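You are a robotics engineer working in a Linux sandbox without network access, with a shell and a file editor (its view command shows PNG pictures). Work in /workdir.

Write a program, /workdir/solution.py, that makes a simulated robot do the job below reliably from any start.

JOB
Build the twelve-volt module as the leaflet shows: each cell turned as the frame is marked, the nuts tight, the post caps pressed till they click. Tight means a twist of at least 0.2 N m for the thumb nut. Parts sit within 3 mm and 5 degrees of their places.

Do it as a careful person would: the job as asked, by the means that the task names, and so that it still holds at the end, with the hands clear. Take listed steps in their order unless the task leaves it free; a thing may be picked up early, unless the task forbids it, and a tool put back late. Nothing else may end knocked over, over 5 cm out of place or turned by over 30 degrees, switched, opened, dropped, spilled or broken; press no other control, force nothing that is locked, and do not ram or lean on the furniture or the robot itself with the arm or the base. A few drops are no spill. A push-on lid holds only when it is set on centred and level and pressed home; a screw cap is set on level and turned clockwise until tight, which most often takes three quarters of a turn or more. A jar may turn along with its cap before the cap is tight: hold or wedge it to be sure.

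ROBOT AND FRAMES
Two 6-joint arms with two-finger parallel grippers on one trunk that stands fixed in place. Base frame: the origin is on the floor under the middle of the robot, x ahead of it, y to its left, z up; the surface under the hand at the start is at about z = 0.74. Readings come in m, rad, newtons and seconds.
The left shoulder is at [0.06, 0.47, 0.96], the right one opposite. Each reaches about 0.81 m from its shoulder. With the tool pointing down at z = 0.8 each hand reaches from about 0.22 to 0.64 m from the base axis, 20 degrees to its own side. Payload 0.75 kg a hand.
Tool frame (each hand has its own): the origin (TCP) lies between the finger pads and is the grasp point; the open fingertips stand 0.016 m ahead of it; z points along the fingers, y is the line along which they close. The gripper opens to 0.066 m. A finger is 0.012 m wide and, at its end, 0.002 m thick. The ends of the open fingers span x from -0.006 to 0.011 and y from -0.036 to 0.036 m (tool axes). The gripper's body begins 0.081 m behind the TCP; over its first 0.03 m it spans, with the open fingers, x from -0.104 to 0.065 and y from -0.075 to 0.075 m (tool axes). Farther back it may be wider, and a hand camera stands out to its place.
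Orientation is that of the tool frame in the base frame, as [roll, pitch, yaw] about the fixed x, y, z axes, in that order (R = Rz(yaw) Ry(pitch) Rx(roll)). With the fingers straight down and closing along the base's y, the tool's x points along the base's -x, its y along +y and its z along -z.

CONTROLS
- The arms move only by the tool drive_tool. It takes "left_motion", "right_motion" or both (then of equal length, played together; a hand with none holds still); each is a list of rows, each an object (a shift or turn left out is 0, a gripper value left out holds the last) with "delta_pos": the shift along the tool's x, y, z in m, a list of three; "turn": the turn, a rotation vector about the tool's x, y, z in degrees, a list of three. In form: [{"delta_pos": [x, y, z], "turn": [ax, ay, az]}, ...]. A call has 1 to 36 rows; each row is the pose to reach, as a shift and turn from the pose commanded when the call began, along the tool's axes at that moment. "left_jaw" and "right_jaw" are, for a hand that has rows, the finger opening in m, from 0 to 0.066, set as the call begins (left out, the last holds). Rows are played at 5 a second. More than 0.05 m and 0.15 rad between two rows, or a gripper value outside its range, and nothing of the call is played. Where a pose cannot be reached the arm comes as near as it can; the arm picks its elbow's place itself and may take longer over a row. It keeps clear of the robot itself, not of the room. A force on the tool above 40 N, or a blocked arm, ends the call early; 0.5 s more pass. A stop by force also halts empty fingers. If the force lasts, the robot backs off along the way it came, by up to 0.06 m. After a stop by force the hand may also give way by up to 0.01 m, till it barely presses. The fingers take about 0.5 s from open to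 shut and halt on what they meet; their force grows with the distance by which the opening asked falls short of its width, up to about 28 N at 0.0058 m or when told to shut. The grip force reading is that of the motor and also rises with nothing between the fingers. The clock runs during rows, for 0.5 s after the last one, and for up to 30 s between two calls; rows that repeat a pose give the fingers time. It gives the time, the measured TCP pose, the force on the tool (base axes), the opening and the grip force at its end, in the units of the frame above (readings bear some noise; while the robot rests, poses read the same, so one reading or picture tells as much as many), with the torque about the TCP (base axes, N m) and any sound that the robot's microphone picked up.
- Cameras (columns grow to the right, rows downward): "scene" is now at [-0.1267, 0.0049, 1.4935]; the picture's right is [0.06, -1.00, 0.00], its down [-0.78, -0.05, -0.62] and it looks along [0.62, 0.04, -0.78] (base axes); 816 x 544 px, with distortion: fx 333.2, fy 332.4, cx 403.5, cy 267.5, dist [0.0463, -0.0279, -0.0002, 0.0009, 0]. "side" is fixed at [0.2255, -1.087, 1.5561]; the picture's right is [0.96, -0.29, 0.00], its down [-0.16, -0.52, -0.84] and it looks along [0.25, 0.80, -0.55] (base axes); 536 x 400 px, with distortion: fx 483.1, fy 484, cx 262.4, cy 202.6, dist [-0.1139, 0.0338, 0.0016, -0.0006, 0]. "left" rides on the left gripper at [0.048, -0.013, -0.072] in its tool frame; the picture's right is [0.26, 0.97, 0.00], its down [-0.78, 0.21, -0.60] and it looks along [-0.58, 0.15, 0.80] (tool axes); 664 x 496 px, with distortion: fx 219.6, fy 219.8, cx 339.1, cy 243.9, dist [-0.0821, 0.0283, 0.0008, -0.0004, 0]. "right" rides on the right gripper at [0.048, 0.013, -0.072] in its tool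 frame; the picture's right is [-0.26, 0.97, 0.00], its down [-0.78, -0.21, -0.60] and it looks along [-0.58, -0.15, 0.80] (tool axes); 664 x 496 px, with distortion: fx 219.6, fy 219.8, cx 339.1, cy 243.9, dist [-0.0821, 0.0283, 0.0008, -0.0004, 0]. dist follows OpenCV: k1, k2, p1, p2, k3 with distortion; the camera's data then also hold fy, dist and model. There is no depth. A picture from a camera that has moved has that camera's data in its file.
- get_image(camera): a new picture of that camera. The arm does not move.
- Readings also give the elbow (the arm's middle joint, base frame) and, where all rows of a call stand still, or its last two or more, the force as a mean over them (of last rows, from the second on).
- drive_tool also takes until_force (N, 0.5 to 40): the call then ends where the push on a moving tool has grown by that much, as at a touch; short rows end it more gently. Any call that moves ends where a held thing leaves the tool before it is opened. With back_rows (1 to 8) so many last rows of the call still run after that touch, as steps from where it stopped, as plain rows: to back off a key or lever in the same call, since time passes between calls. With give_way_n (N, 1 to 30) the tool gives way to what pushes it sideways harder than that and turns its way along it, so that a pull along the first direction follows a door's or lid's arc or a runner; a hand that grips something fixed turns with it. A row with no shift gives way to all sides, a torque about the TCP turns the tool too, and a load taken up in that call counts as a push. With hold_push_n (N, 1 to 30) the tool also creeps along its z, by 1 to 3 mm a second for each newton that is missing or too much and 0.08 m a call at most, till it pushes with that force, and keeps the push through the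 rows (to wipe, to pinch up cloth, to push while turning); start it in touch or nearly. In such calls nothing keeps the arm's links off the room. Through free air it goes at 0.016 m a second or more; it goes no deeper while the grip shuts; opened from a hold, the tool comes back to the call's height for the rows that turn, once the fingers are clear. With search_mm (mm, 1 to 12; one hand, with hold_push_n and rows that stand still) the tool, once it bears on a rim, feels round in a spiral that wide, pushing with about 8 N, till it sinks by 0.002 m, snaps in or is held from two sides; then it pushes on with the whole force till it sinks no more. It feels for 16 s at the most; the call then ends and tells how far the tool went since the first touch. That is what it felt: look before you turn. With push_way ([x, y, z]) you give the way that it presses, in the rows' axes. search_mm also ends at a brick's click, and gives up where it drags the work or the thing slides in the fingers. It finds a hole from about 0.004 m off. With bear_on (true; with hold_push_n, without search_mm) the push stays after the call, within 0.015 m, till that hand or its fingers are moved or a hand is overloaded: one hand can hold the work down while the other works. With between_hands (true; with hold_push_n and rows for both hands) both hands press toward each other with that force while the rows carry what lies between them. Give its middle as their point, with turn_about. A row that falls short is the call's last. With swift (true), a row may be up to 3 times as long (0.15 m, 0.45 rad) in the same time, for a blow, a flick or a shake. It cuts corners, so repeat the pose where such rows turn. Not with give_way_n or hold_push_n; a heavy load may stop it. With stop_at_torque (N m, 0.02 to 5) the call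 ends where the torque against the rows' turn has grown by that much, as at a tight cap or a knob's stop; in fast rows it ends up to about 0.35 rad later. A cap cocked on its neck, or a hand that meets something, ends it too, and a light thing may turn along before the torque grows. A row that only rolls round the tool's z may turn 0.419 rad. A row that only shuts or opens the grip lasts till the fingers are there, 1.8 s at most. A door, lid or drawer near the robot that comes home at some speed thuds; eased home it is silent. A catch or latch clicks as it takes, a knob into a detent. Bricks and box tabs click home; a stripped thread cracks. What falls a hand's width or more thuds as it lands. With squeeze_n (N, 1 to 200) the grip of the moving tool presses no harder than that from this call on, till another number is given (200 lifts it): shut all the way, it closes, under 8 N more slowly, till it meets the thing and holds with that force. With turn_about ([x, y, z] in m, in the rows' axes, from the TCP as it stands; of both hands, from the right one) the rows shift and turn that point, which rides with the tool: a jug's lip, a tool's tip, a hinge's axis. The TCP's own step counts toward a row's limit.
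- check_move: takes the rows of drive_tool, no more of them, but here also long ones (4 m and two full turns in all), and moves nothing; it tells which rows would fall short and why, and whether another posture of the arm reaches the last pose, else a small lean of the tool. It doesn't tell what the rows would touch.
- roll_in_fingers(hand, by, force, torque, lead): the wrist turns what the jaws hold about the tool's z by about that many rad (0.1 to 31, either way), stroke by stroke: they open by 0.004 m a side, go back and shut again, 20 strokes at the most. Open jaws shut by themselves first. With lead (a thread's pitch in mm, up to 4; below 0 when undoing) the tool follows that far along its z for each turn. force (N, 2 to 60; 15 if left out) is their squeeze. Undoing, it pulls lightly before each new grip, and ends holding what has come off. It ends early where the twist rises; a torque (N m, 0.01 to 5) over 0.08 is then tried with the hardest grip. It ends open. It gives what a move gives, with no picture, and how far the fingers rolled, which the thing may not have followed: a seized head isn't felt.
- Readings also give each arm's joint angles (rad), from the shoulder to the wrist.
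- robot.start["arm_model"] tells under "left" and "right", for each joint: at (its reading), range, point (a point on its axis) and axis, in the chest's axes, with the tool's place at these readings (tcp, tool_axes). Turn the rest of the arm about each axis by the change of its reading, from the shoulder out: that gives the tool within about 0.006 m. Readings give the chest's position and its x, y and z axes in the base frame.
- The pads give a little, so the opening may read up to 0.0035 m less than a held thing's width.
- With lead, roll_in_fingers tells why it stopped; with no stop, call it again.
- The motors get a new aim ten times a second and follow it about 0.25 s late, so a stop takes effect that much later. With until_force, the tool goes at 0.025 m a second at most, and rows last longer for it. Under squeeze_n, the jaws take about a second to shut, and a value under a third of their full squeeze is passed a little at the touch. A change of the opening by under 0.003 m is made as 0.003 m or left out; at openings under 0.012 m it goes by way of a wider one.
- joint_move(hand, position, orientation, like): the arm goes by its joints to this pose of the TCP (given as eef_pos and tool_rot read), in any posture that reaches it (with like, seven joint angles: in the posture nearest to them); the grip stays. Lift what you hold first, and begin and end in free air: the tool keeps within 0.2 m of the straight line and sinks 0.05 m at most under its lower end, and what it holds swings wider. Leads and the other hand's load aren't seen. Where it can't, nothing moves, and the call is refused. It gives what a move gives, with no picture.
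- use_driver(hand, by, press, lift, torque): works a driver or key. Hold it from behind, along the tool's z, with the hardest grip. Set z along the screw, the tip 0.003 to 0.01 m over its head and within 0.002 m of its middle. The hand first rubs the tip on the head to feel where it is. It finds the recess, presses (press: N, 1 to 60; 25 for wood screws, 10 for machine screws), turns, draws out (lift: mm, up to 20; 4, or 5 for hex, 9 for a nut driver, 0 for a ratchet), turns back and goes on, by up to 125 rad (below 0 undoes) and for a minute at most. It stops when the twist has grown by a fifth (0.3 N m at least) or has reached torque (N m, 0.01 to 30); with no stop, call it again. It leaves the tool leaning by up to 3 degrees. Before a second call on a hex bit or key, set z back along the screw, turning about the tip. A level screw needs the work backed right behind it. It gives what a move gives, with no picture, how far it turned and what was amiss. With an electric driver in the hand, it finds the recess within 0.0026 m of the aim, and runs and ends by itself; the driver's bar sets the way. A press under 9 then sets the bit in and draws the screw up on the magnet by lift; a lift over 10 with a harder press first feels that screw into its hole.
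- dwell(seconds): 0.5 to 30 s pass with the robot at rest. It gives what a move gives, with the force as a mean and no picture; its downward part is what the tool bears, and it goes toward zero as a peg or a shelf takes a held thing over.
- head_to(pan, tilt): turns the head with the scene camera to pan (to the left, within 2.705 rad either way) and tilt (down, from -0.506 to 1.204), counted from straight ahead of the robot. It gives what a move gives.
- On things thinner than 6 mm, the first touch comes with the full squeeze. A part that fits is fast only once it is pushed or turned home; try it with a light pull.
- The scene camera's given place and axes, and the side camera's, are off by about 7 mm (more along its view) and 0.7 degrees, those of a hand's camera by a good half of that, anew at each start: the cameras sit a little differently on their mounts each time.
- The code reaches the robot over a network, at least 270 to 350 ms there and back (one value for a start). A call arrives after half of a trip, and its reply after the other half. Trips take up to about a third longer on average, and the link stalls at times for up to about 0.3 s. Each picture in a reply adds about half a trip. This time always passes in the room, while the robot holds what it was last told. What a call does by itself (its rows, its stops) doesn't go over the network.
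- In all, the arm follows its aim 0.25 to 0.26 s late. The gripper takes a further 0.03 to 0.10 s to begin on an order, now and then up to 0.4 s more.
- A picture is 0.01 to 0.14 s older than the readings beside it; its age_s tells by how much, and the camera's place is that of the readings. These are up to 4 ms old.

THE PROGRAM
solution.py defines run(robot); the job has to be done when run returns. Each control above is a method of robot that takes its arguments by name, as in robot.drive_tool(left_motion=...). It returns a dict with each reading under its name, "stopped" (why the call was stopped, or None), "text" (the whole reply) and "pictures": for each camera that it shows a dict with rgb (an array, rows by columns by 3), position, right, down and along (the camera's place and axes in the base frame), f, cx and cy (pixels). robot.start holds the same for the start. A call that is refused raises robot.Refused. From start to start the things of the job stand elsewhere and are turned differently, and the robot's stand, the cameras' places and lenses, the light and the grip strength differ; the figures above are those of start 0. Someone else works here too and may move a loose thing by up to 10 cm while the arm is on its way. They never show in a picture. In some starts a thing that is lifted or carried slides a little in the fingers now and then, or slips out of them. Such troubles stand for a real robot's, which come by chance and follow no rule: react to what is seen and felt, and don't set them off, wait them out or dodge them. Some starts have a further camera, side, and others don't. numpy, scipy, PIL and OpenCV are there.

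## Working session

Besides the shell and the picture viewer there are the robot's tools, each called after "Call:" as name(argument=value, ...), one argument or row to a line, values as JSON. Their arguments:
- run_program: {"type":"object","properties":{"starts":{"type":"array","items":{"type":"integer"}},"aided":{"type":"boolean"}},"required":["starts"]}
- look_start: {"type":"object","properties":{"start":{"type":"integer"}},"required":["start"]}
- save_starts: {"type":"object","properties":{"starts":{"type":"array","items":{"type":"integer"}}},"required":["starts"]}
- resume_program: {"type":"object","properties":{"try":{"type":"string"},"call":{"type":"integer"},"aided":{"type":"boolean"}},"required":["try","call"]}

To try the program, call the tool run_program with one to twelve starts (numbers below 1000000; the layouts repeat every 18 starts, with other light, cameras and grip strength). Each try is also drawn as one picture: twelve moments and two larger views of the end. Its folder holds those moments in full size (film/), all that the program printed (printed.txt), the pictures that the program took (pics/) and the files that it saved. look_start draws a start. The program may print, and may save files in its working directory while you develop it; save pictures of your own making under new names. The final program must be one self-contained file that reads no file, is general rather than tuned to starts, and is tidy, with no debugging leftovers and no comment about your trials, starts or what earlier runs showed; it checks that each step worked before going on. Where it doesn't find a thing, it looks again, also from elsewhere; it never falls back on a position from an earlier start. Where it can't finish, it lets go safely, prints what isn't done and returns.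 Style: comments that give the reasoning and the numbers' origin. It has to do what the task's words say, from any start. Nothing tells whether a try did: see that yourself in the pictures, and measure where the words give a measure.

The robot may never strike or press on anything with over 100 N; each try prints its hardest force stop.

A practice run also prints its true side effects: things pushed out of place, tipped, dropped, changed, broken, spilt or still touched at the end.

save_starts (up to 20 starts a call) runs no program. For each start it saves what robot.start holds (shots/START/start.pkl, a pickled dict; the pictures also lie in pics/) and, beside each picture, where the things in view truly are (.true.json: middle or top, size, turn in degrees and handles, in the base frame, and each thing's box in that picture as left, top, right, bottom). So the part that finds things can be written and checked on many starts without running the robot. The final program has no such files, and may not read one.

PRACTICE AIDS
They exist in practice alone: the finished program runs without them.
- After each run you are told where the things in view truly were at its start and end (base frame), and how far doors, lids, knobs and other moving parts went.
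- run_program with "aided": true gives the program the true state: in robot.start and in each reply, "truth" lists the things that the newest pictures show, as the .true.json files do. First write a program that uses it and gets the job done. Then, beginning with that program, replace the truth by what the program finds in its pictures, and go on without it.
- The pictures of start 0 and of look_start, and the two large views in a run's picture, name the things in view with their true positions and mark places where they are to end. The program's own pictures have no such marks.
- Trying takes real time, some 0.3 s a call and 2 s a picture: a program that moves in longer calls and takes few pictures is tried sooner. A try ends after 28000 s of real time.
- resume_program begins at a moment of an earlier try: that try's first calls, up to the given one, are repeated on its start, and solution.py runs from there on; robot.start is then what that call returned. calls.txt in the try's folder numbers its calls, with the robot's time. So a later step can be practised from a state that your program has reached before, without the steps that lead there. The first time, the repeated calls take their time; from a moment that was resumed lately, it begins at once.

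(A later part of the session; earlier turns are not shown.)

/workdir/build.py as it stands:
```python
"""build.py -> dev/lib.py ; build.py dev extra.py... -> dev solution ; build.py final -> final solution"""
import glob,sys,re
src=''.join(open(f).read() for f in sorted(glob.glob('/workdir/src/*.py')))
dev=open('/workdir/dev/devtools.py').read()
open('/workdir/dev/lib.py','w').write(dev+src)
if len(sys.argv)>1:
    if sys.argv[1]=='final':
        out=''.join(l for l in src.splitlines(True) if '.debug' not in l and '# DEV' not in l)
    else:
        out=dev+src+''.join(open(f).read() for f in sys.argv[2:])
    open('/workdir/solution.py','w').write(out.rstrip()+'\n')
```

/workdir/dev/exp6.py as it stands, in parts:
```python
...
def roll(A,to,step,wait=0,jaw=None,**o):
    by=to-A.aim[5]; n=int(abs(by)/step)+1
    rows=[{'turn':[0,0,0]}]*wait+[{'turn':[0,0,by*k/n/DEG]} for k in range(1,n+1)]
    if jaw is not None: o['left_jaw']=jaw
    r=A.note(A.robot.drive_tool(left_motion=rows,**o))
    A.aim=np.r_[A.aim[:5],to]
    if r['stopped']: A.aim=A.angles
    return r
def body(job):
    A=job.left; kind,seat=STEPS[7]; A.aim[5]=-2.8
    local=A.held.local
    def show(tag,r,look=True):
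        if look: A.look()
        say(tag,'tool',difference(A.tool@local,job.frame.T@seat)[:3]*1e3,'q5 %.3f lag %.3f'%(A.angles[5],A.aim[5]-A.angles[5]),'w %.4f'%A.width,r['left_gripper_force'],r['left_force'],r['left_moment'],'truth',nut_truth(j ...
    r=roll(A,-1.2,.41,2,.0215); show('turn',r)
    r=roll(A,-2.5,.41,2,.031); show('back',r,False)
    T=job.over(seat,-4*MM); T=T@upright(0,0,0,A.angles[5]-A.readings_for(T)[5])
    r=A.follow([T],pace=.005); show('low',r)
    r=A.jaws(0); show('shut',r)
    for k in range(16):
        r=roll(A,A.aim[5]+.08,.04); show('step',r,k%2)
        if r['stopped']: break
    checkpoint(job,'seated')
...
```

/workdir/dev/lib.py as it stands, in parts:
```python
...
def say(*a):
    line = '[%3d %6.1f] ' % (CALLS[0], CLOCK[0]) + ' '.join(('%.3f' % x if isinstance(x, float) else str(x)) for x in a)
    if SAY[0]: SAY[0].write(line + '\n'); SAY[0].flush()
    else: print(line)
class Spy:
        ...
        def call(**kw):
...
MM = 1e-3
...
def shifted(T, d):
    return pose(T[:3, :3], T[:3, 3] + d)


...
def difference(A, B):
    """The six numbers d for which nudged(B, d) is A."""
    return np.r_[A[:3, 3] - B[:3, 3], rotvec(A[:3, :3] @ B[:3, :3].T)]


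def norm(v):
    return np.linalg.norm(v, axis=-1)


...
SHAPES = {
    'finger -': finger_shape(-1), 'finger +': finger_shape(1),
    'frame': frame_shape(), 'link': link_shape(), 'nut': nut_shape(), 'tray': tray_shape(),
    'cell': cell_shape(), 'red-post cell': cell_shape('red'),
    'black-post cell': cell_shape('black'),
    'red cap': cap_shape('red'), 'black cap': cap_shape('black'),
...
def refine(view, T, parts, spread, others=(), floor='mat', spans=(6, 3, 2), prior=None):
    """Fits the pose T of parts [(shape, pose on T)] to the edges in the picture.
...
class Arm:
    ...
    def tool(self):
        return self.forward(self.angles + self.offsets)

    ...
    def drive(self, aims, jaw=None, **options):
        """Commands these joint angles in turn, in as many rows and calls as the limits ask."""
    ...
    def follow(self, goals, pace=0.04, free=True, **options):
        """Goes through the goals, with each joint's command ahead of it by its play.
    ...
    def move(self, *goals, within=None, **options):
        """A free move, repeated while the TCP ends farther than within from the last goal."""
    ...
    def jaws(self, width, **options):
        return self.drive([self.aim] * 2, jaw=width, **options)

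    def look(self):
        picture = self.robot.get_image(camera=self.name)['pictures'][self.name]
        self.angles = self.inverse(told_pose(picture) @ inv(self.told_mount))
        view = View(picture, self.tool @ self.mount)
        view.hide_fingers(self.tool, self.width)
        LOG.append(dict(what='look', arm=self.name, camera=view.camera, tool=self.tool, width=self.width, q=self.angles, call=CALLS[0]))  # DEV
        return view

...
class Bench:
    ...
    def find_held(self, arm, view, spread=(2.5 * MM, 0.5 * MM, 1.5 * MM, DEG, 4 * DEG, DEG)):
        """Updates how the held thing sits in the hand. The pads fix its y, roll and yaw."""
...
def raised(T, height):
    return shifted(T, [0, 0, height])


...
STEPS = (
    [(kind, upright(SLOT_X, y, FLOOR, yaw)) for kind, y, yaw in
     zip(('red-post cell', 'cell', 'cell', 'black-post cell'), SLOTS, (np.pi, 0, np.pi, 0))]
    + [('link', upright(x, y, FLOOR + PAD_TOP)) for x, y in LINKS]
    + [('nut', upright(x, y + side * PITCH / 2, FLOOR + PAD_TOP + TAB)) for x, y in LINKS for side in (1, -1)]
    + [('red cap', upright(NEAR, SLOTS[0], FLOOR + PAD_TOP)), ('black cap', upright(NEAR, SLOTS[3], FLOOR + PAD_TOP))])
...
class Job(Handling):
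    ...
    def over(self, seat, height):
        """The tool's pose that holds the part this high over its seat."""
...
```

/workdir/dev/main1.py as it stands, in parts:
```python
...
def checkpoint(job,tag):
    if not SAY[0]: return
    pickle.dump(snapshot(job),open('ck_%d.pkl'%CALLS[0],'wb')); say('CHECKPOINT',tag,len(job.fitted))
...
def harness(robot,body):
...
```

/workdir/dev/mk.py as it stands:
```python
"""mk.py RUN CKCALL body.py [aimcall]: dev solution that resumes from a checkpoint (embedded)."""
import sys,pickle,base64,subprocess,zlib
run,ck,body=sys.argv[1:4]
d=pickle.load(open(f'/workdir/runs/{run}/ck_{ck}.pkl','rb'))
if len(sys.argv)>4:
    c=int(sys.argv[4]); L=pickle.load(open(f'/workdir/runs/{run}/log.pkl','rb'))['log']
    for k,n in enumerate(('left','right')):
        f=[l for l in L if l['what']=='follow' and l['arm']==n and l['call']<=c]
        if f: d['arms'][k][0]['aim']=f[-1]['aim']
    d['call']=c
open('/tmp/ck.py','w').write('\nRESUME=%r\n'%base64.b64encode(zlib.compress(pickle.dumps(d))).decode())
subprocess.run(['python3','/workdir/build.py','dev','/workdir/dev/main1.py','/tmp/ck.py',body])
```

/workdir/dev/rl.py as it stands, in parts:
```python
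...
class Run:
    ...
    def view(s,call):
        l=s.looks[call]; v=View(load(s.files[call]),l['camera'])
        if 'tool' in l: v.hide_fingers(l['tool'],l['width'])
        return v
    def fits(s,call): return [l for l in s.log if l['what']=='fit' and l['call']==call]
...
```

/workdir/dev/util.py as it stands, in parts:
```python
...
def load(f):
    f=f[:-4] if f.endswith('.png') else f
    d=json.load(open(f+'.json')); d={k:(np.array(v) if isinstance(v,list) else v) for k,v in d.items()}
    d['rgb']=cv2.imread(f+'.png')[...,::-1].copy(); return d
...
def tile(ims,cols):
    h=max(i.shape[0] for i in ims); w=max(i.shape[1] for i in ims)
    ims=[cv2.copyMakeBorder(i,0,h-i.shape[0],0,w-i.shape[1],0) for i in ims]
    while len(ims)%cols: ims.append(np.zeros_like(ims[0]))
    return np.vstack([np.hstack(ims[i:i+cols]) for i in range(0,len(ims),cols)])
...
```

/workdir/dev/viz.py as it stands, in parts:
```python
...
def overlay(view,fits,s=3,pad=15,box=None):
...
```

```bash
cd /workdir; cut -c1-300 runs/018_start0/say.txt
```

```text
[313  691.1] turn tool [0.3  1.11 2.02] q5 -1.201 lag 0.001 w 0.0245 14.100 [2.8, -0.1, 0.8] [0.16, 0.16, 0.06] truth (array([-1.58, -0.17,  2.2 ]), -46.0, 1)
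[314  693.7] back tool [-1.33  1.2   1.18] q5 -2.483 lag -0.017 w 0.0305 0.200 [4.6, -2.5, 2.2] [0.1, 0.2, 0.05] truth 
[316  695.2] low tool [ 0.29  0.39 -4.5 ] q5 -2.494 lag -0.006 w 0.0305 0.000 [3.4, -1.5, 3.0] [0.2, 0.16, -0.04] truth (array([-0.58, -0.17,  1.2 ]), -46.0, 0)
[318  697.2] shut tool [ 0.14  0.34 -4.77] q5 -2.495 lag -0.005 w 0.0242 28.100 [-0.4, 0.4, 4.4] [-0.15, 0.19, 0.0] truth (array([ 0.42, -0.17,  1.2 ]), -46.0, 0)
[319  699.1] step tool [-0.18  0.04 -4.84] q5 -2.430 lag 0.010 w 0.0242 27.900 [-0.5, 0.7, 5.1] [-0.2, 0.16, 0.11] truth 
[321  700.5] step tool [ 0.55  0.42 -4.88] q5 -2.348 lag 0.008 w 0.0242 27.700 [-0.2, 0.2, 4.6] [-0.13, 0.24, 0.1] truth (array([ 0.42, -0.17,  1.2 ]), -54.0, 0)
[322  702.5] step tool [-0.03  0.05 -4.85] q5 -2.271 lag 0.011 w 0.0242 27.800 [-1.3, 2.0, 5.0] [-0.16, 0.16, 0.06] truth 
[324  704.0] step tool [ 0.55  0.28 -4.72] q5 -2.182 lag 0.002 w 0.0242 27.500 [0.9, 0.7, 5.2] [0.1, 0.34, 0.02] truth (array([ 0.42, -0.17,  1.2 ]), -64.0, 0)
[325  706.1] step tool [ 0.13  0.06 -4.95] q5 -2.107 lag 0.007 w 0.0242 28.300 [3.1, -2.3, 7.7] [0.23, 0.38, 0.02] truth 
[327  707.6] step tool [ 0.61  0.2  -4.69] q5 -2.025 lag 0.005 w 0.0242 28.300 [4.4, -0.9, 8.2] [0.01, 0.42, 0.13] truth (array([ 0.42, -0.17,  0.2 ]), -72.0, 0)
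[328  709.5] step tool [ 0.21  0.11 -4.95] q5 -1.946 lag 0.006 w 0.0242 28.300 [-5.7, 5.3, 1.2] [-0.22, -0.2, 0.06] truth 
[330  710.9] step tool [ 0.82  0.12 -5.  ] q5 -1.862 lag 0.002 w 0.0242 28.000 [4.9, -1.4, 9.2] [0.19, 0.42, 0.1] truth (array([ 0.42, -0.17,  0.2 ]), -82.0, 0)
[331  712.9] step tool [ 0.47  0.03 -5.06] q5 -1.795 lag 0.015 w 0.0242 27.600 [2.6, -0.1, 6.8] [-0.01, 0.33, 0.12] truth 
[333  714.4] step tool [ 0.79  0.22 -4.97] q5 -1.717 lag 0.017 w 0.0242 27.600 [4.9, -2.9, 5.7] [0.08, 0.4, 0.21] truth (array([ 0.42, -0.17,  0.2 ]), -90.0, 0)
[334  716.3] step tool [ 0.86 -0.26 -5.05] q5 -1.641 lag 0.021 w 0.0242 27.900 [8.4, -4.1, 7.9] [0.07, 0.37, 0.22] truth 
[336  717.8] step tool [ 1.02  0.19 -5.  ] q5 -1.547 lag 0.007 w 0.0240 28.000 [-1.3, 1.9, 1.3] [-0.12, -0.19, 0.13] truth (array([-0.58, -0.17,  0.2 ]), -93.0, 0)
[337  719.7] step tool [ 0.7  -0.02 -5.15] q5 -1.472 lag 0.012 w 0.0236 28.000 [-3.6, 3.6, 1.2] [-0.2, -0.14, 0.16] truth 
[339  721.2] step tool [ 1.02  0.3  -5.25] q5 -1.391 lag 0.011 w 0.0234 27.900 [-2.1, 1.3, 0.9] [-0.06, -0.17, 0.21] truth (array([-0.58, -0.17,  0.2 ]), -95.0, 0)
[340  723.2] step tool [ 0.88 -0.24 -5.35] q5 -1.325 lag 0.025 w 0.0232 28.200 [4.6, -1.6, 7.4] [0.15, 0.39, 0.31] truth 
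[342  724.7] step tool [ 1.04 -0.26 -5.36] q5 -1.243 lag 0.023 w 0.0233 28.400 [4.8, -2.3, 5.8] [0.14, 0.43, 0.35] truth (array([-0.58, -0.17,  0.2 ]), -102.0, 0)
[342  724.7] CHECKPOINT seated 7
```

```bash
cd /workdir; python3 - <<'EOF'
import re
s=open('dev/exp6.py').read()
s=s[:s.index("    r=roll(A,-1.2")].replace("; A.aim[5]=-2.8","").replace("for k in range(1,n+1)]","for k in list(range(1,n+1))+[n]*o.pop('rest',0)]")
s+='''    say([t for t in job.robot.truth or [] if 'nut' in t['name']][:1])
    r=roll(A,-2.35,.41,3,.031); show('back',r)
    say([t for t in job.robot.truth or [] if 'nut' in t['name']][:1])
    r=A.jaws(0); show('shut',r)
    for k in range(14):
        r=roll(A,A.aim[5]+.06,.031,rest=4); show('step',r)
        if r['stopped']: break
    r=A.jaws(.031); show('open',r)
    checkpoint(job,'seated')
def run(robot): harness(robot,body)
'''
open('dev/exp7.py','w').write(s)
EOF
python3 dev/mk.py 018_start0 342 dev/exp7.py; tail -2 runs/018_start0/calls.txt
```

```text
364 724.7 s drive_tool
365 725.0 s get_image
```

Call:
resume_program(
  try="018_start0",
  call=365,
  aided=true,
)

```text
start 0: the program ran to its end; ended at 768 s after 34 calls; force stops 0; side effects: none; picture: runs/019_start0/film.png
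truly, at the start (base frame, m): module frame middle [0.538, 0.013, 0.762], turned -97.0 degrees; red-post cell middle [0.657, 0.208, 0.793], turned -78.0 degrees; two-stud cell middle [0.573, 0.277, 0.79], turned 82.0 degrees; two-stud cell middle [0.585, 0.367, 0.79], turned -96.0 degrees; black-post cell middle [0.719, 0.408, 0.793], turned -74.0 degrees; sleeved copper link middle [0.649, -0.275, 0.747], turned -112.0 degrees; sleeved copper link middle [0.625, -0.39, 0.747], turned -76.0 degrees; sleeved copper link middle [0.438, -0.364, 0.747], turned -71.0 degrees; thumb nut middle [0.522, -0.168, 0.753], turned -89.0 degrees; thumb nut middle [0.522, -0.218, 0.753], turned -89.0 degrees; thumb nut middle [0.523, -0.268, 0.753], turned -89.0 degrees; thumb nut middle [0.574, -0.168, 0.753], turned -89.0 degrees; thumb nut middle [0.574, -0.218, 0.753], turned -89.0 degrees; thumb nut middle [0.575, -0.268, 0.753], turned -89.0 degrees; red post cap middle [0.403, 0.116, 0.753], turned -88.0 degrees; black post cap middle [0.39, 0.047, 0.753], turned -106.0 degrees
truly, at the end (base frame, m): module frame middle [0.398, 0.17, 0.762], turned -98.0 degrees; red-post cell middle [0.415, 0.237, 0.802], turned -99.0 degrees; two-stud cell middle [0.408, 0.192, 0.799], turned 82.0 degrees; two-stud cell middle [0.402, 0.146, 0.799], turned -98.0 degrees; black-post cell middle [0.396, 0.1, 0.802], turned 82.0 degrees; sleeved copper link middle [0.374, 0.173, 0.842], turned -96.0 degrees; sleeved copper link middle [0.431, 0.118, 0.842], turned 82.0 degrees; sleeved copper link middle [0.442, 0.209, 0.842], turned 80.0 degrees; thumb nut middle [0.446, 0.233, 0.846], turned -117.0 degrees; thumb nut middle [0.522, -0.218, 0.753], turned -89.0 degrees; thumb nut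 middle [0.523, -0.268, 0.753], turned -89.0 degrees; thumb nut middle [0.574, -0.168, 0.753], turned -89.0 degrees; thumb nut middle [0.574, -0.218, 0.753], turned -89.0 degrees; thumb nut middle [0.575, -0.268, 0.753], turned -89.0 degrees; red post cap middle [0.322, 0.36, 0.753], turned -60.0 degrees; black post cap middle [0.361, 0.4, 0.753], turned -76.0 degrees
ended well at 767.3 376
```

```bash
cd /workdir; cut -c1-400 runs/019_start0/say.txt; python3 - <<'EOF'
import pickle
d=pickle.load(open('runs/019_start0/log.pkl','rb'))
r=[x for x in d['replies'] if x['name']=='drive_tool'][5]
print(r['reply']['text'][:1200])
EOF
```

```text
[342    0.0] [{'name': 'thumb nut', 'centre': [0.446, 0.233, 0.846], 'size': [0.025, 0.024, 0.018], 'yaw': -102.0, 'tilt': 0, 'foot_top_z': [0.837, 0.855]}]
[344  727.4] back tool [-0.65  0.28 -5.53] q5 -2.343 lag -0.007 w 0.0313 0.000 [1.6, -1.1, 2.3] [0.06, 0.03, -0.02] truth (array([ 0.42, -1.17,  0.2 ]), -102.0, 0)
[344  727.4] [{'name': 'thumb nut', 'centre': [0.447, 0.232, 0.846], 'size': [0.025, 0.024, 0.018], 'yaw': -102.0, 'tilt': 0, 'foot_top_z': [0.837, 0.855]}]
[346  729.4] shut tool [-0.39  0.55 -5.73] q5 -2.343 lag -0.007 w 0.0240 27.600 [-0.9, -0.3, 5.1] [0.09, 0.13, -0.02] truth (array([-0.58, -1.17,  0.2 ]), -102.0, 0)
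[348  732.0] step tool [-0.13  0.66 -5.82] q5 -2.311 lag 0.021 w 0.0240 28.400 [-4.6, 2.4, 1.9] [-0.24, -0.15, 0.3] truth (array([-0.58, -0.17,  0.2 ]), -104.0, 0)
[350  734.5] step tool [-0.11  0.56 -5.83] q5 -2.250 lag 0.020 w 0.0240 28.000 [-0.9, 3.1, 2.8] [-0.16, 0.02, 0.33] truth (array([-0.58, -0.17,  0.2 ]), -107.0, 0)
[352  737.1] step tool [-0.06  0.74 -5.82] q5 -2.191 lag 0.021 w 0.0242 28.200 [-2.0, 2.9, 2.3] [-0.19, 0.05, 0.32] truth (array([-0.58, -0.17,  0.2 ]), -108.0, 0)
[354  739.7] step tool [ 0.    0.47 -6.07] q5 -2.129 lag 0.019 w 0.0242 27.900 [-1.0, 1.5, 3.3] [-0.15, 0.07, 0.24] truth (array([-0.58, -0.17,  0.2 ]), -108.0, 0)
[356  742.3] step tool [ 0.35  0.95 -6.04] q5 -2.067 lag 0.017 w 0.0242 27.800 [0.8, 0.0, 3.7] [-0.07, 0.1, 0.23] truth (array([-0.58, -0.17,  0.2 ]), -108.0, 0)
[358  744.8] step tool [ 0.37  0.98 -6.04] q5 -1.999 lag 0.009 w 0.0242 28.100 [-1.6, 2.9, 3.6] [-0.18, -0.01, 0.18] truth (array([-0.58, -0.17,  0.2 ]), -109.0, 0)
[360  747.4] step tool [ 0.26  0.39 -6.37] q5 -1.934 lag 0.004 w 0.0241 28.000 [5.4, -2.9, 7.0] [0.15, 0.28, 0.14] truth (array([-0.58, -0.17,  0.2 ]), -109.0, 0)
[362  750.0] step tool [ 0.63  0.73 -6.32] q5 -1.876 lag 0.006 w 0.0238 27.500 [4.4, -1.2, 4.0] [-0.02, 0.23, 0.1] truth (array([-0.58, -0.17,  0.2 ]), -109.0, 0)
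[364  752.5] step tool [ 0.64  1.12 -6.3 ] q5 -1.819 lag 0.009 w 0.0235 28.000 [1.2, 0.3, 4.2] [-0.08, 0.21, 0.14] truth (array([-0.58, -0.17,  0.2 ]), -109.0, 0)
[366  755.1] step tool [ 0.83  0.76 -6.45] q5 -1.761 lag 0.011 w 0.0234 28.300 [3.7, -1.6, 6.9] [0.17, 0.32, 0.21] truth (array([-0.58, -0.17,  0.2 ]), -109.0, 0)
[368  757.6] step tool [ 0.96  0.75 -6.47] q5 -1.716 lag 0.026 w 0.0234 28.200 [2.5, -0.3, 3.7] [-0.12, 0.14, 0.37] truth (array([-0.58, -0.17,  0.2 ]), -110.0, 0)
[370  760.2] step tool [ 0.93  0.6  -6.47] q5 -1.658 lag 0.028 w 0.0235 28.400 [2.8, -0.3, 4.5] [-0.08, 0.19, 0.37] truth (array([-0.58, -0.17,  0.2 ]), -112.0, 0)
[372  762.7] step tool [ 0.98  0.76 -6.64] q5 -1.597 lag 0.027 w 0.0235 28.200 [3.5, -0.3, 3.5] [-0.04, 0.2, 0.39] truth (array([-0.58, -0.17,  0.2 ]), -115.0, 0)
[374  765.3] step tool [ 1.21  0.73 -6.54] q5 -1.541 lag 0.031 w 0.0236 27.500 [3.0, -0.4, 3.1] [-0.09, 0.19, 0.45] truth (array([-0.58, -0.17,  0.2 ]), -117.0, 0)
[376  767.3] open tool [ 0.43  0.14 -6.7 ] q5 -1.505 lag -0.005 w 0.0306 0.100 [-1.3, 1.0, 1.4] [-0.16, -0.11, 0.02] truth (array([-0.58, -0.17,  0.2 ]), -117.0, 0)
[376  767.3] CHECKPOINT seated 7
time: 739.7
left_eef_pos: [0.4469, 0.2326, 0.8589]
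left_tool_rot: [-3.113, 0.004, -1.578]
left_force: [-1.0, 1.5, 3.3]
left_mean force: [0.13, 0.39, 3.35]
left_moment: [-0.15, 0.07, 0.24]
left_width: 0.0242
left_gripper_force: 27.9
left_joint angles: [0.559, 0.459, 0.0, 1.613, -0.021, 1.049, 2.129]
left_elbow: [0.218, 0.371, 1.2029]
right_eef_pos: [0.3163, -0.3444, 0.9432]
right_tool_rot: [-3.135, 0.004, -2.718]
right_force: [0.4, 0.1, -0.8]
right_mean force: [0.26, 0.07, -0.27]
right_moment: [-0.04, 0.0, 0.03]
right_width: 0.0401
right_gripper_force: 0.1
right_joint angles: [0.461, -0.161, 0.0, 2.152, -0.009, 1.147, 0.038]
right_elbow: [0.0701, -0.4649, 1.2661]
left joints allow a turn about the tool's z of: [5.061, -0.873]
chest position: [0.0, -0.0, 0.9599]
chest axes: [[1.0, 0.0, 0.0], [0.0, 1.0, 0.0], [0.0, 0.0, 1.0]]
head pan, tilt: [0.0, 0.871]
```

```bash
cd /workdir; cat > dev/exp8.py <<'EOF'
def nut_truth(job,seat):
    p=(job.frame.T@seat)[:3,3]; c=[t for t in job.robot.truth if 'nut' in t['name']]
    t=min(c,key=lambda t:norm(np.array(t['centre'])-p)) if c else None
    return t and ((np.array(t['centre'])-p-[0,0,.009])*1e3,t['yaw'],t['tilt'])
def body(job):
    A=job.left; kind,seat=STEPS[7]
    def show(tag,r,look=True):
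        if look: A.look()
        say(tag,'tool',difference(A.tool@A.held.local,job.frame.T@seat)[:3]*1e3,'w %.4f'%A.width,r['left_force'],r['left_moment'],'truth',nut_truth(job,seat) if look else '')
    for off,search in (((1.5,0,0),0),((0,-2.5,0),0),((-3,2,0),1),((2,3,0),1)):
        off=np.array(off)*MM
        A.move(shifted(job.over(seat,19*MM),off),pace=.01,within=.8*MM)
        r=A.follow([shifted(job.over(seat,4*MM),off)],pace=.006,free=False); show('down %s'%(off*1e3),r)
        if search:
            r=A.drive([A.aim]*2,hold_push_n=8,search_mm=6); show('search',r)
        A.move(raised(A.tool,.015),pace=.01); 
        job.find_held(A,A.look()); show('up',r,False)
def run(robot): harness(robot,body)
EOF
python3 dev/mk.py 016_start0 309 dev/exp8.py
```

```text
(no output)
```

Call:
resume_program(
  try="016_start0",
  call=309,
  aided=true,
)

```text
start 0: the program ran to its end; ended at 681 s after 34 calls; force stops 0; side effects: wj nut is still touched; picture: runs/020_start0/film.png
truly, at the start (base frame, m): module frame middle [0.538, 0.013, 0.762], turned -97.0 degrees; red-post cell middle [0.657, 0.208, 0.793], turned -78.0 degrees; two-stud cell middle [0.573, 0.277, 0.79], turned 82.0 degrees; two-stud cell middle [0.585, 0.367, 0.79], turned -96.0 degrees; black-post cell middle [0.719, 0.408, 0.793], turned -74.0 degrees; sleeved copper link middle [0.649, -0.275, 0.747], turned -112.0 degrees; sleeved copper link middle [0.625, -0.39, 0.747], turned -76.0 degrees; sleeved copper link middle [0.438, -0.364, 0.747], turned -71.0 degrees; thumb nut middle [0.522, -0.168, 0.753], turned -89.0 degrees; thumb nut middle [0.522, -0.218, 0.753], turned -89.0 degrees; thumb nut middle [0.523, -0.268, 0.753], turned -89.0 degrees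; thumb nut middle [0.574, -0.168, 0.753], turned -89.0 degrees; thumb nut middle [0.574, -0.218, 0.753], turned -89.0 degrees; thumb nut middle [0.575, -0.268, 0.753], turned -89.0 degrees; red post cap middle [0.403, 0.116, 0.753], turned -88.0 degrees; black post cap middle [0.39, 0.047, 0.753], turned -106.0 degrees
truly, at the end (base frame, m): module frame middle [0.398, 0.17, 0.762], turned -98.0 degrees; red-post cell middle [0.414, 0.238, 0.802], turned -98.0 degrees; two-stud cell middle [0.408, 0.192, 0.799], turned 82.0 degrees; two-stud cell middle [0.402, 0.147, 0.799], turned -98.0 degrees; black-post cell middle [0.395, 0.1, 0.802], turned 82.0 degrees; sleeved copper link middle [0.374, 0.173, 0.842], turned -98.0 degrees; sleeved copper link middle [0.431, 0.118, 0.842], turned 82.0 degrees; sleeved copper link middle [0.443, 0.211, 0.842], turned 84.0 degrees; thumb nut middle [0.447, 0.231, 0.877], turned -98.0 degrees; thumb nut middle [0.522, -0.218, 0.753], turned -89.0 degrees; thumb nut middle [0.523, -0.268, 0.753], turned -89.0 degrees; thumb nut middle [0.574, -0.168, 0.753], turned -89.0 degrees; thumb nut middle [0.574, -0.218, 0.753], turned -89.0 degrees; thumb nut middle [0.575, -0.268, 0.753], turned -89.0 degrees; red post cap middle [0.322, 0.36, 0.753], turned -60.0 degrees; black post cap middle [0.361, 0.4, 0.753], turned -76.0 degrees
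ended well at 680.6 343
```

```bash
cd /workdir; cut -c1-400 runs/020_start0/say.txt
```

```text
[313  627.0] down [1.5 0.  0. ] tool [ 3.57 -0.74 10.88] w 0.0233 [0.2, 1.4, 15.3] [0.33, 0.37, -0.03] truth (array([ 2.42, -0.17, 11.2 ]), -97.0, 2)
[315  629.2]    held nut 0.902 41 [ 0.64 -0.39 -0.8   0.85  0.7  -0.02]
[315  629.2] up tool [ 2.01 -1.21 26.25] w 0.0233 [0.2, 1.4, 15.3] [0.33, 0.37, -0.03] truth 
[320  635.6] down [ 0.  -2.5  0. ] tool [ 1.96 -3.06 11.67] w 0.0233 [-1.3, 0.6, 14.8] [0.32, 0.38, -0.04] truth (array([ 1.42, -3.17, 12.2 ]), -97.0, 1)
[322  637.8]    held nut 0.743 35 [ 1.6   0.05  1.13  1.45 11.18 -0.31]
[322  637.8] up tool [ 2.92 -2.02 25.28] w 0.0233 [-1.3, 0.6, 14.8] [0.32, 0.38, -0.04] truth 
[328  646.1] down [-3.  2.  0.] tool [-3.39  1.36 10.14] w 0.0233 [-2.7, 2.7, 14.9] [0.22, 0.38, -0.13] truth (array([-4.58,  1.83, 11.2 ]), -98.0, 12)
[329  654.2] STOPPED drive_tool stopped in row 2 (left hand): it sank and bears again, or is held from two sides; the commanded pose is now the measured one
[329  654.2] TEXT drive_tool the left tool went since the first touch: [0.0027, -0.0036, -0.005] | stopped in row 2 (left hand): it sank and bears again, or is held from two sides; the commanded pose is now the measured one
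[330  654.2] search tool [-0.02 -2.38  5.15] w 0.0235 [-1.1, 1.1, -0.3] [-0.14, 0.06, 0.02] truth (array([-0.58, -1.17,  7.2 ]), -97.0, 0)
[332  656.4]    held nut 0.727 33 [ 3.1  -0.47 -1.15  0.65 12.65 -0.23]
[332  656.4] up tool [ 1.43 -0.87 29.68] w 0.0234 [-1.1, 1.1, -0.3] [-0.14, 0.06, 0.02] truth 
[339  665.6] down [2. 3. 0.] tool [ 4.1   1.97 10.44] w 0.0234 [1.2, 2.4, 15.3] [0.07, 0.39, -0.15] truth (array([ 3.42,  1.83, 12.2 ]), -98.0, 13)
[340  678.5] STOPPED drive_tool stopped in row 2 (left hand): it sank and bears again, or is held from two sides; the commanded pose is now the measured one
[340  678.5] TEXT drive_tool the left tool went since the first touch: [-0.0059, -0.0022, -0.0048] | stopped in row 2 (left hand): it sank and bears again, or is held from two sides; the commanded pose is now the measured one
[341  678.5] search tool [-1.53 -0.32  5.74] w 0.0232 [-3.4, 1.9, 0.7] [-0.02, -0.19, 0.12] truth (array([-1.58, -1.17,  8.2 ]), -97.0, 17)
[343  680.6]    held nut 0.818 33 [-1.11 -0.31 -1.51  0.54 -4.45 -0.24]
[343  680.6] up tool [ 0.77 -1.66 30.92] w 0.0232 [-3.4, 1.9, 0.7] [-0.02, -0.19, 0.12] truth 
```

```bash
cd /workdir; cat dev/v2.py dev/rl.py; cat src/c_view.py; sed -n 309,345p runs/020_start0/calls.txt | tr '\n' ';'; ls runs/020_start0/pics
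```

```text
from rl import *; from viz import *
import sys
def B(l): return [(SHAPES[k],T) for k,T in l]
ims=[]
for a in sys.argv[2:]:
    n,c,*o=a.split(':'); r=Run(n); c=int(c); v=r.view(c); fs=[]
    for f in r.fits(c):
        if o and o[0] not in f['kind']: continue
        T=f['T'] if f['support']>.5 else f['prior']
        g=refine(v,T,B(f['parts']),[.003,.003,.002,.01,.01,.03],B(f['others']),f['floor'],spans=(8,4,2)); fs.append(g); print(a,f['kind'],'%.2f %.2f'%(f['support'],g.support),g.count)
    ims.append(overlay(v,fs,s=int(sys.argv[1].split('x')[1]),pad=25))
cv2.imwrite('/tmp/v.png',tile(ims,int(sys.argv[1].split('x')[0])))
from util import *; import pickle,os
from lib import *
np.set_printoptions(precision=1,suppress=True,linewidth=200)
class Run:
    def __init__(s,name):
        s.dir=f'/workdir/runs/{name}'; d=pickle.load(open(s.dir+'/log.pkl','rb')); s.log=d['log']; s.rep={r['call']:r for r in d['replies']}
        calls=[c for c,r in s.rep.items() if r['name']=='get_image']; fs=sorted(f for f in glob.glob(s.dir+'/pics/*.png') if not os.path.basename(f).startswith('000'))
        fs.sort(key=lambda f:int(os.path.basename(f).split('_')[0])); s.files=dict(zip(calls[::-1],fs[::-1])); s.looks={l['call']:l for l in s.log if l['what'] in('look','scene')}
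    def view(s,call):
        l=s.looks[call]; v=View(load(s.files[call]),l['camera'])
        if 'tool' in l: v.hide_fingers(l['tool'],l['width'])
        return v
    def fits(s,call): return [l for l in s.log if l['what']=='fit' and l['call']==call]
    def truth(s,call): return s.rep[call]['reply'].get('truth') or []
class FakeRobot: start=pickle.load(open('/workdir/shots/0/start.pkl','rb'))
ARM={n:Arm(FakeRobot,n) for n in('left','right')}
# ------------------------------------------------------------------ pictures

class View:
    """One picture, with the pose of its camera in whatever frame the caller works in."""

    def __init__(self, picture, camera=None):
        self.rgb = np.asarray(picture['rgb'])
        self.size = np.array(self.rgb.shape[1::-1])
        self.focal = np.array([picture['f'], picture.get('fy', picture['f'])])
        self.centre = np.array([picture['cx'], picture['cy']])
        self.dist = np.array(picture.get('dist', np.zeros(5)), float)
        self.camera = told_pose(picture) if camera is None else camera
        self.colour = cv2.GaussianBlur(opponent(self.rgb), (0, 0), 0.6)
        self.hidden = np.zeros(self.rgb.shape[:2], np.uint8)
        self.codes = None

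    @property
    def eye(self):
        return self.camera[:3, 3]

    def distort(self, xy):
        k1, k2, p1, p2, k3 = self.dist
        x, y = xy[..., 0], xy[..., 1]
        r = x * x + y * y
        g = 1 + r * (k1 + r * (k2 + r * k3))
        return np.stack([x * g + 2 * p1 * x * y + p2 * (r + 2 * x * x),
                         y * g + p1 * (r + 2 * y * y) + 2 * p2 * x * y], -1)

    def project(self, points):
        c = apply(inv(self.camera), points)
        xy = c[..., :2] / np.maximum(c[..., 2:], 1e-4)
        # The lens model holds only within the picture; farther out it goes on straight.
        excess = np.maximum(norm(xy)[..., None] / 2.2, 1)
        return self.distort(xy / excess) * np.minimum(excess, 20) * self.focal + self.centre

    def rays(self, uv):
        want = (np.asarray(uv, float) - self.centre) / self.focal
        xy = want.copy()
        for _ in range(10):
            xy += 0.8 * (want - self.distort(xy))
        d = np.concatenate([xy, np.ones_like(xy[..., :1])], -1) @ self.camera[:3, :3].T
        return d / norm(d)[..., None]

    def on_plane(self, uv, z):
        d = self.rays(uv)
        return self.eye + d * ((z - self.eye[2]) / d[..., 2])[..., None]

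    def shows(self, uv):
        """Which of these pixels lie in the picture and beside the fingers."""
        k = np.clip(np.round(uv), 0, self.size - 1).astype(int)
        inside = ((uv > 2) & (uv < self.size - 3)).all(-1)
        return inside & (self.hidden[k[..., 1], k[..., 0]] == 0)

    def hide_fingers(self, tool, width, margin=2):
        """Marks the pixels that the fingers cover, with a margin in pixels."""
        self.hidden[:] = 0
        for side, corners in itertools.product((-1, 1), FINGER):
            c = apply(inv(self.camera) @ tool, (corners + [0, width / 2, 0]) * [1, side, 1])
            c[:, 2] = np.maximum(c[:, 2], 2 * MM)
            rim = c[ConvexHull(c[:, :2] / c[:, 2:]).vertices]
            rim = np.linspace(rim, np.roll(rim, -1, 0), 12, axis=1).reshape(-1, 3)
            uv = self.project(apply(self.camera, rim))
            cv2.fillPoly(self.hidden, [np.int32(np.round(uv))], 1)
        self.hidden = cv2.dilate(self.hidden, np.ones((2 * margin + 1,) * 2, np.uint8))

    def sample(self, uv):
        uv = np.float32(uv)
        return cv2.remap(self.colour, uv[..., 0], uv[..., 1], cv2.INTER_LINEAR,
                         borderMode=cv2.BORDER_REPLICATE)


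def told_pose(picture):
    axes = np.c_[picture['right'], picture['down'], picture['along']]
    return pose(Rotation.from_matrix(axes).as_matrix(), picture['position'])


def cast(bodies, eye, rays, floor='mat'):
    """Nearest hit among (shape, pose) pairs: distance, material, expected colour and index."""
    reach, which = np.full(len(rays), np.inf), np.full(len(rays), -1)
    material, level = np.full(len(rays), MATERIAL[floor]), np.ones(len(rays))
    for k, (shape, T) in enumerate(bodies):
        t, m, z = shape.cast(apply(inv(T), eye), rays @ T[:3, :3])
        hit = t < reach
        reach[hit], material[hit], level[hit], which[hit] = t[hit], m[hit], z[hit], k
    level = np.where(level > 0.55, level, 0)[:, None]     # a steep face is lit like an upright one
    return reach, material, PALETTE[material, 0] * level + PALETTE[material, 1] * (1 - level), which


class Fit:
    """A fitted pose with its 6 x 6 covariance, and how well the picture bears it out."""

    def __init__(self, T, covariance=np.eye(6), support=0.0, count=0):
        self.T, self.covariance, self.support, self.count = T, covariance, support, count


HALF_PROFILE = 4            # pixels to either side of an edge that are compared


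def edge_profiles(view, own, others, floor):
    """The visible edge points of the bodies own, and the colour steps expected across each."""
    points, tangents = [], []
    for shape, T in own:
        p, t = shape.outline(apply(inv(T), view.eye))
        points.append(apply(T, p))
        tangents.append(t @ T[:3, :3].T)
    points, tangents = np.concatenate(points), np.concatenate(tangents)
    uv = view.project(points)
    run = view.project(points + MM * tangents) - uv
    across = run[:, ::-1] * [1, -1] / (norm(run)[:, None] + 1e-9)
    distance = norm(points - view.eye)
    # An edge that is seen nearly end on keeps fewer of its points.
    share = norm(run) / (MM * view.focal[0] / distance)
    keep = 1.4 * share > np.arange(1, len(uv) + 1) * 0.618 % 1
    keep &= view.shows(uv + 3 * across) & view.shows(uv - 3 * across)
    first = cast(own + others, view.eye, (points - view.eye) / distance[:, None])[0]
    keep &= first > distance - 0.8 * MM
    points, uv, across = points[keep], uv[keep], across[keep]
    steps = np.arange(-HALF_PROFILE, HALF_PROFILE) + .5
    rays = view.rays(uv[:, None] + steps[:, None] * across[:, None]).reshape(-1, 3)
    colour = cast(own + others, view.eye, rays, floor)[2].reshape(len(uv), len(steps), 3)
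    keep = norm(colour[:, HALF_PROFILE] - colour[:, HALF_PROFILE - 1]) > 18
    # Shadow and glare change how bright one side is against the other, so three ratios are tried.
    light = np.array([1, 1 / 1.5, 1.5])[:, None, None, None] ** np.sign(steps)[:, None]
    # Spread each step as the lens does, and trust the edge itself more than its neighbours.
    k = np.arange(1 - HALF_PROFILE, HALF_PROFILE)
    spread = np.exp(-.5 * (k[:, None] - k) ** 2) * np.exp(-.5 * (k / 2.5) ** 2)
    slopes = spread @ np.diff(light * colour[keep], axis=2)
    slopes /= np.sqrt((slopes ** 2).sum((2, 3), keepdims=True))
    return points[keep], uv[keep], across[keep], slopes


def edge_matches(view, uv, across, slopes, span):
    """For each edge point, strength and likeness of the picture's step at shifts up to span."""
    steps = np.arange(-HALF_PROFILE - span, HALF_PROFILE + span) + .5
    seen = np.diff(view.sample(uv[:, None] + steps[:, None] * across[:, None]), axis=1)
    windows = np.lib.stride_tricks.sliding_window_view(seen, slopes.shape[2], axis=1)
    strength = np.einsum('nsck,hnkc,h->hns', windows, slopes, [1, .85, .85]).max(0)
    # The 6 is the level of the cameras' grain: fainter steps count for little.
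    likeness = strength / np.sqrt((windows ** 2).sum((2, 3)) + 6 ** 2)
    free = view.shows(uv[:, None] + np.arange(-span, span + 1)[:, None] * across[:, None])
    return strength, np.where(free, likeness, 0)


def jostle(view, T, parts, radius, swing, others=(), floor='mat'):
    """The pose on a grid of shifts and turns round T whose edges the picture shows best."""
    own = [(shape, T @ local) for shape, local in parts]
    points, _, across, slopes = edge_profiles(view, own, list(others), floor)
    if len(points) < 8:
        return T
    some = slice(0, None, len(points) // 120 + 1)
    arm, across, step = points[some] - T[:3, 3], across[some], slopes[0, some, HALF_PROFILE - 1]
    pixel = norm(points - view.eye).mean() / view.focal[0]
    fine = max(pixel, radius / 7)
    ticks = fine * np.arange(-int(radius / fine), int(radius / fine) + 1)
    shifts = np.array([(x, y, 0) for x in ticks for y in ticks])
    turns = np.linspace(-swing, swing, 2 * int(swing * norm(arm[:, :2]).max() / fine) + 1)
    turns, half = turns - turns.mean(), max(1.2, 0.8 * fine / pixel) * across
    scores = []
    for turn in turns:
        uv = view.project(T[:3, 3] + shifts[:, None] + arm @ rot_z(turn).T)
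        seen = view.sample(uv + half) - view.sample(uv - half)
        likeness = (seen * step).sum(2) / norm(step) / np.hypot(norm(seen), 20)
        scores.append((np.clip(likeness, 0, 1) ** 2 * view.shows(uv)).sum(1))
    turn, shift = np.unravel_index(np.argmax(scores), np.shape(scores))
    return nudged(T, np.r_[shifts[shift], 0, 0, turns[turn]])


def refine(view, T, parts, spread, others=(), floor='mat', spans=(6, 3, 2), prior=None):
    """Fits the pose T of parts [(shape, pose on T)] to the edges in the picture.

    spread holds the standard deviations of the prior pose (T unless given), in the order of
    difference(), or is its covariance. others are bodies that hide them or lie behind them.
    """
    prior = T if prior is None else prior
    spread = np.asarray(spread, float)
    belief = np.linalg.inv(spread) if spread.ndim == 2 else np.diag(spread ** -2)
    fit = Fit(T, np.linalg.inv(belief))
    for span in spans:
        own = [(shape, T @ local) for shape, local in parts]
        points, uv, across, slopes = edge_profiles(view, own, list(others), floor)
        if len(points) < 8:
            return Fit(T, np.linalg.inv(belief))
        strength, likeness = edge_matches(view, uv, across, slopes, span + 1)
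        # Every peak along the search line is a candidate for the edge.
        before, here, after = strength[:, :-2], strength[:, 1:-1], strength[:, 2:]
        merit = np.where((here >= before) & (here > after), np.clip(likeness[:, 1:-1], 0, 1) ** 3, 0)
        curve = np.minimum(before - 2 * here + after, -1e-6)
        places = np.arange(-span, span + 1) + np.clip((before - after) / (2 * curve), -.5, .5)
        arm = points - T[:3, 3]
        moves = [np.tile(a, (len(arm), 1)) for a in np.eye(3)] + [np.cross(a, arm) for a in np.eye(3)]
        J = np.stack([((view.project(points + 1e-5 * m) - uv) * across).sum(1) for m in moves], 1) / 1e-5
        off, step = difference(T, prior), np.zeros(6)
        # Neighbouring points share their errors, so all together count as some 40 of 0.5 px.
        worth = min(1, 40 / len(points)) / 0.5 ** 2
        for width in np.geomspace(max(span / 1.5, 1), max(span / 5, .7), 6):
            share = merit * np.exp(-.5 * ((places - (J @ step)[:, None]) / width) ** 2)
            total = share.sum(1)
            weight = total / (total + 0.08)
            aim = (share * places).sum(1) / (total + 1e-9)
            known = worth * (J.T * weight) @ J + belief
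            step = np.linalg.solve(known, worth * (J.T * weight) @ aim - belief @ off)
        T = nudged(T, step)
        close = (merit * (np.abs(places - (J @ step)[:, None]) < 1.3)).max(1) > 0.5 ** 3
        fit = Fit(T, np.linalg.inv(known), close.mean(), len(points))
        fit.debug = (uv + across * (J @ step)[:, None], close, uv + across * aim[:, None], points, across, weight)
    return fit


309 622.2 s get_image;310 623.9 s drive_tool;311 625.1 s drive_tool;312 627.0 s drive_tool;313 627.3 s get_image;314 629.2 s drive_tool;315 629.5 s get_image;316 631.2 s drive_tool;317 632.5 s drive_tool;318 633.7 s drive_tool;319 635.6 s drive_tool;320 635.9 s get_image;321 637.8 s drive_tool;322 638.1 s get_image;323 640.0 s drive_tool;324 641.3 s drive_tool;325 642.7 s drive_tool;326 644.2 s drive_tool;327 646.1 s drive_tool;328 646.4 s get_image;329 654.2 s drive_tool;330 654.6 s get_image;331 656.4 s drive_tool;332 656.8 s get_image;333 658.6 s drive_tool;334 659.9 s drive_tool;335 661.3 s drive_tool;336 662.5 s drive_tool;337 663.8 s drive_tool;338 665.6 s drive_tool;339 666.0 s get_image;340 678.5 s drive_tool;341 678.8 s get_image;342 680.6 s drive_tool;343 680.9 s get_image;354_left.json
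354_left.png
359_left.json
359_left.png
361_left.json
361_left.png
366_left.json
366_left.png
368_left.json
368_left.png
374_left.json
374_left.png
376_left.json
376_left.png
378_left.json
378_left.png
386_left.json
386_left.png
388_left.json
388_left.png
390_left.json
390_left.png
```

```bash
cd /workdir/dev; cat viz.py; cat > v3.py <<'EOF'
"""v3.py COLSxSIZE run:call[:kind]... : overlay of the logged fit itself"""
from rl import *; from viz import *
import sys
def B(l): return [(SHAPES[k],T) for k,T in l]
ims=[]
for a in sys.argv[2:]:
    n,c,*o=a.split(':'); r=Run(n); c=int(c); v=r.view(c); fs=[]
    for f in r.fits(c):
        if o and o[0] not in f['kind']: continue
        g=refine(v,f['T'],B(f['parts']),[1e-6]*6,B(f['others']),f['floor'],spans=(2,)); fs.append(g); print(a,f['kind'],'%.2f %.2f'%(f['support'],g.support),g.count)
    ims.append(overlay(v,fs,s=int(sys.argv[1].split('x')[1]),pad=25))
cv2.imwrite('/tmp/v.png',tile(ims,int(sys.argv[1].split('x')[0])))
EOF
python3 v3.py 2x520 020_start0:315 020_start0:322 020_start0:332 020_start0:343
```

```text
import cv2,numpy as np
def overlay(view,fits,s=3,pad=15,box=None):
    pts=np.concatenate([f.debug[0] for f in fits if hasattr(f,'debug')] or [np.array([[330,240.]])])
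    x0,y0=np.maximum(pts.min(0)-pad,0).astype(int); x1,y1=np.minimum(pts.max(0)+pad,view.size).astype(int)
    if box: x0,y0,x1,y1=box
    if s>20: s=s/max(x1-x0,y1-y0)
    im=view.rgb[y0:y1,x0:x1,::-1].copy(); h=view.hidden[y0:y1,x0:x1]>0; im[h]=im[h]*.7+np.array([60,0,40])
    im=cv2.resize(im,None,fx=s,fy=s,interpolation=cv2.INTER_CUBIC)
    for f in fits:
        if not hasattr(f,'debug'): continue
        for p,c in zip(f.debug[0],f.debug[1]):
            q=tuple(np.round(((p-[x0,y0]+.5)*s-.5)*8).astype(int))
            cv2.circle(im,q,18,(0,0,0) if c else (255,0,255),-1,cv2.LINE_AA,3); cv2.circle(im,q,8,(255,255,255) if c else (255,0,255),-1,cv2.LINE_AA,3)
    return im
020_start0:315 nut 0.90 0.93 41
020_start0:322 nut 0.74 0.72 36
020_start0:332 nut 0.73 0.71 34
020_start0:343 nut 0.82 0.81 32
```

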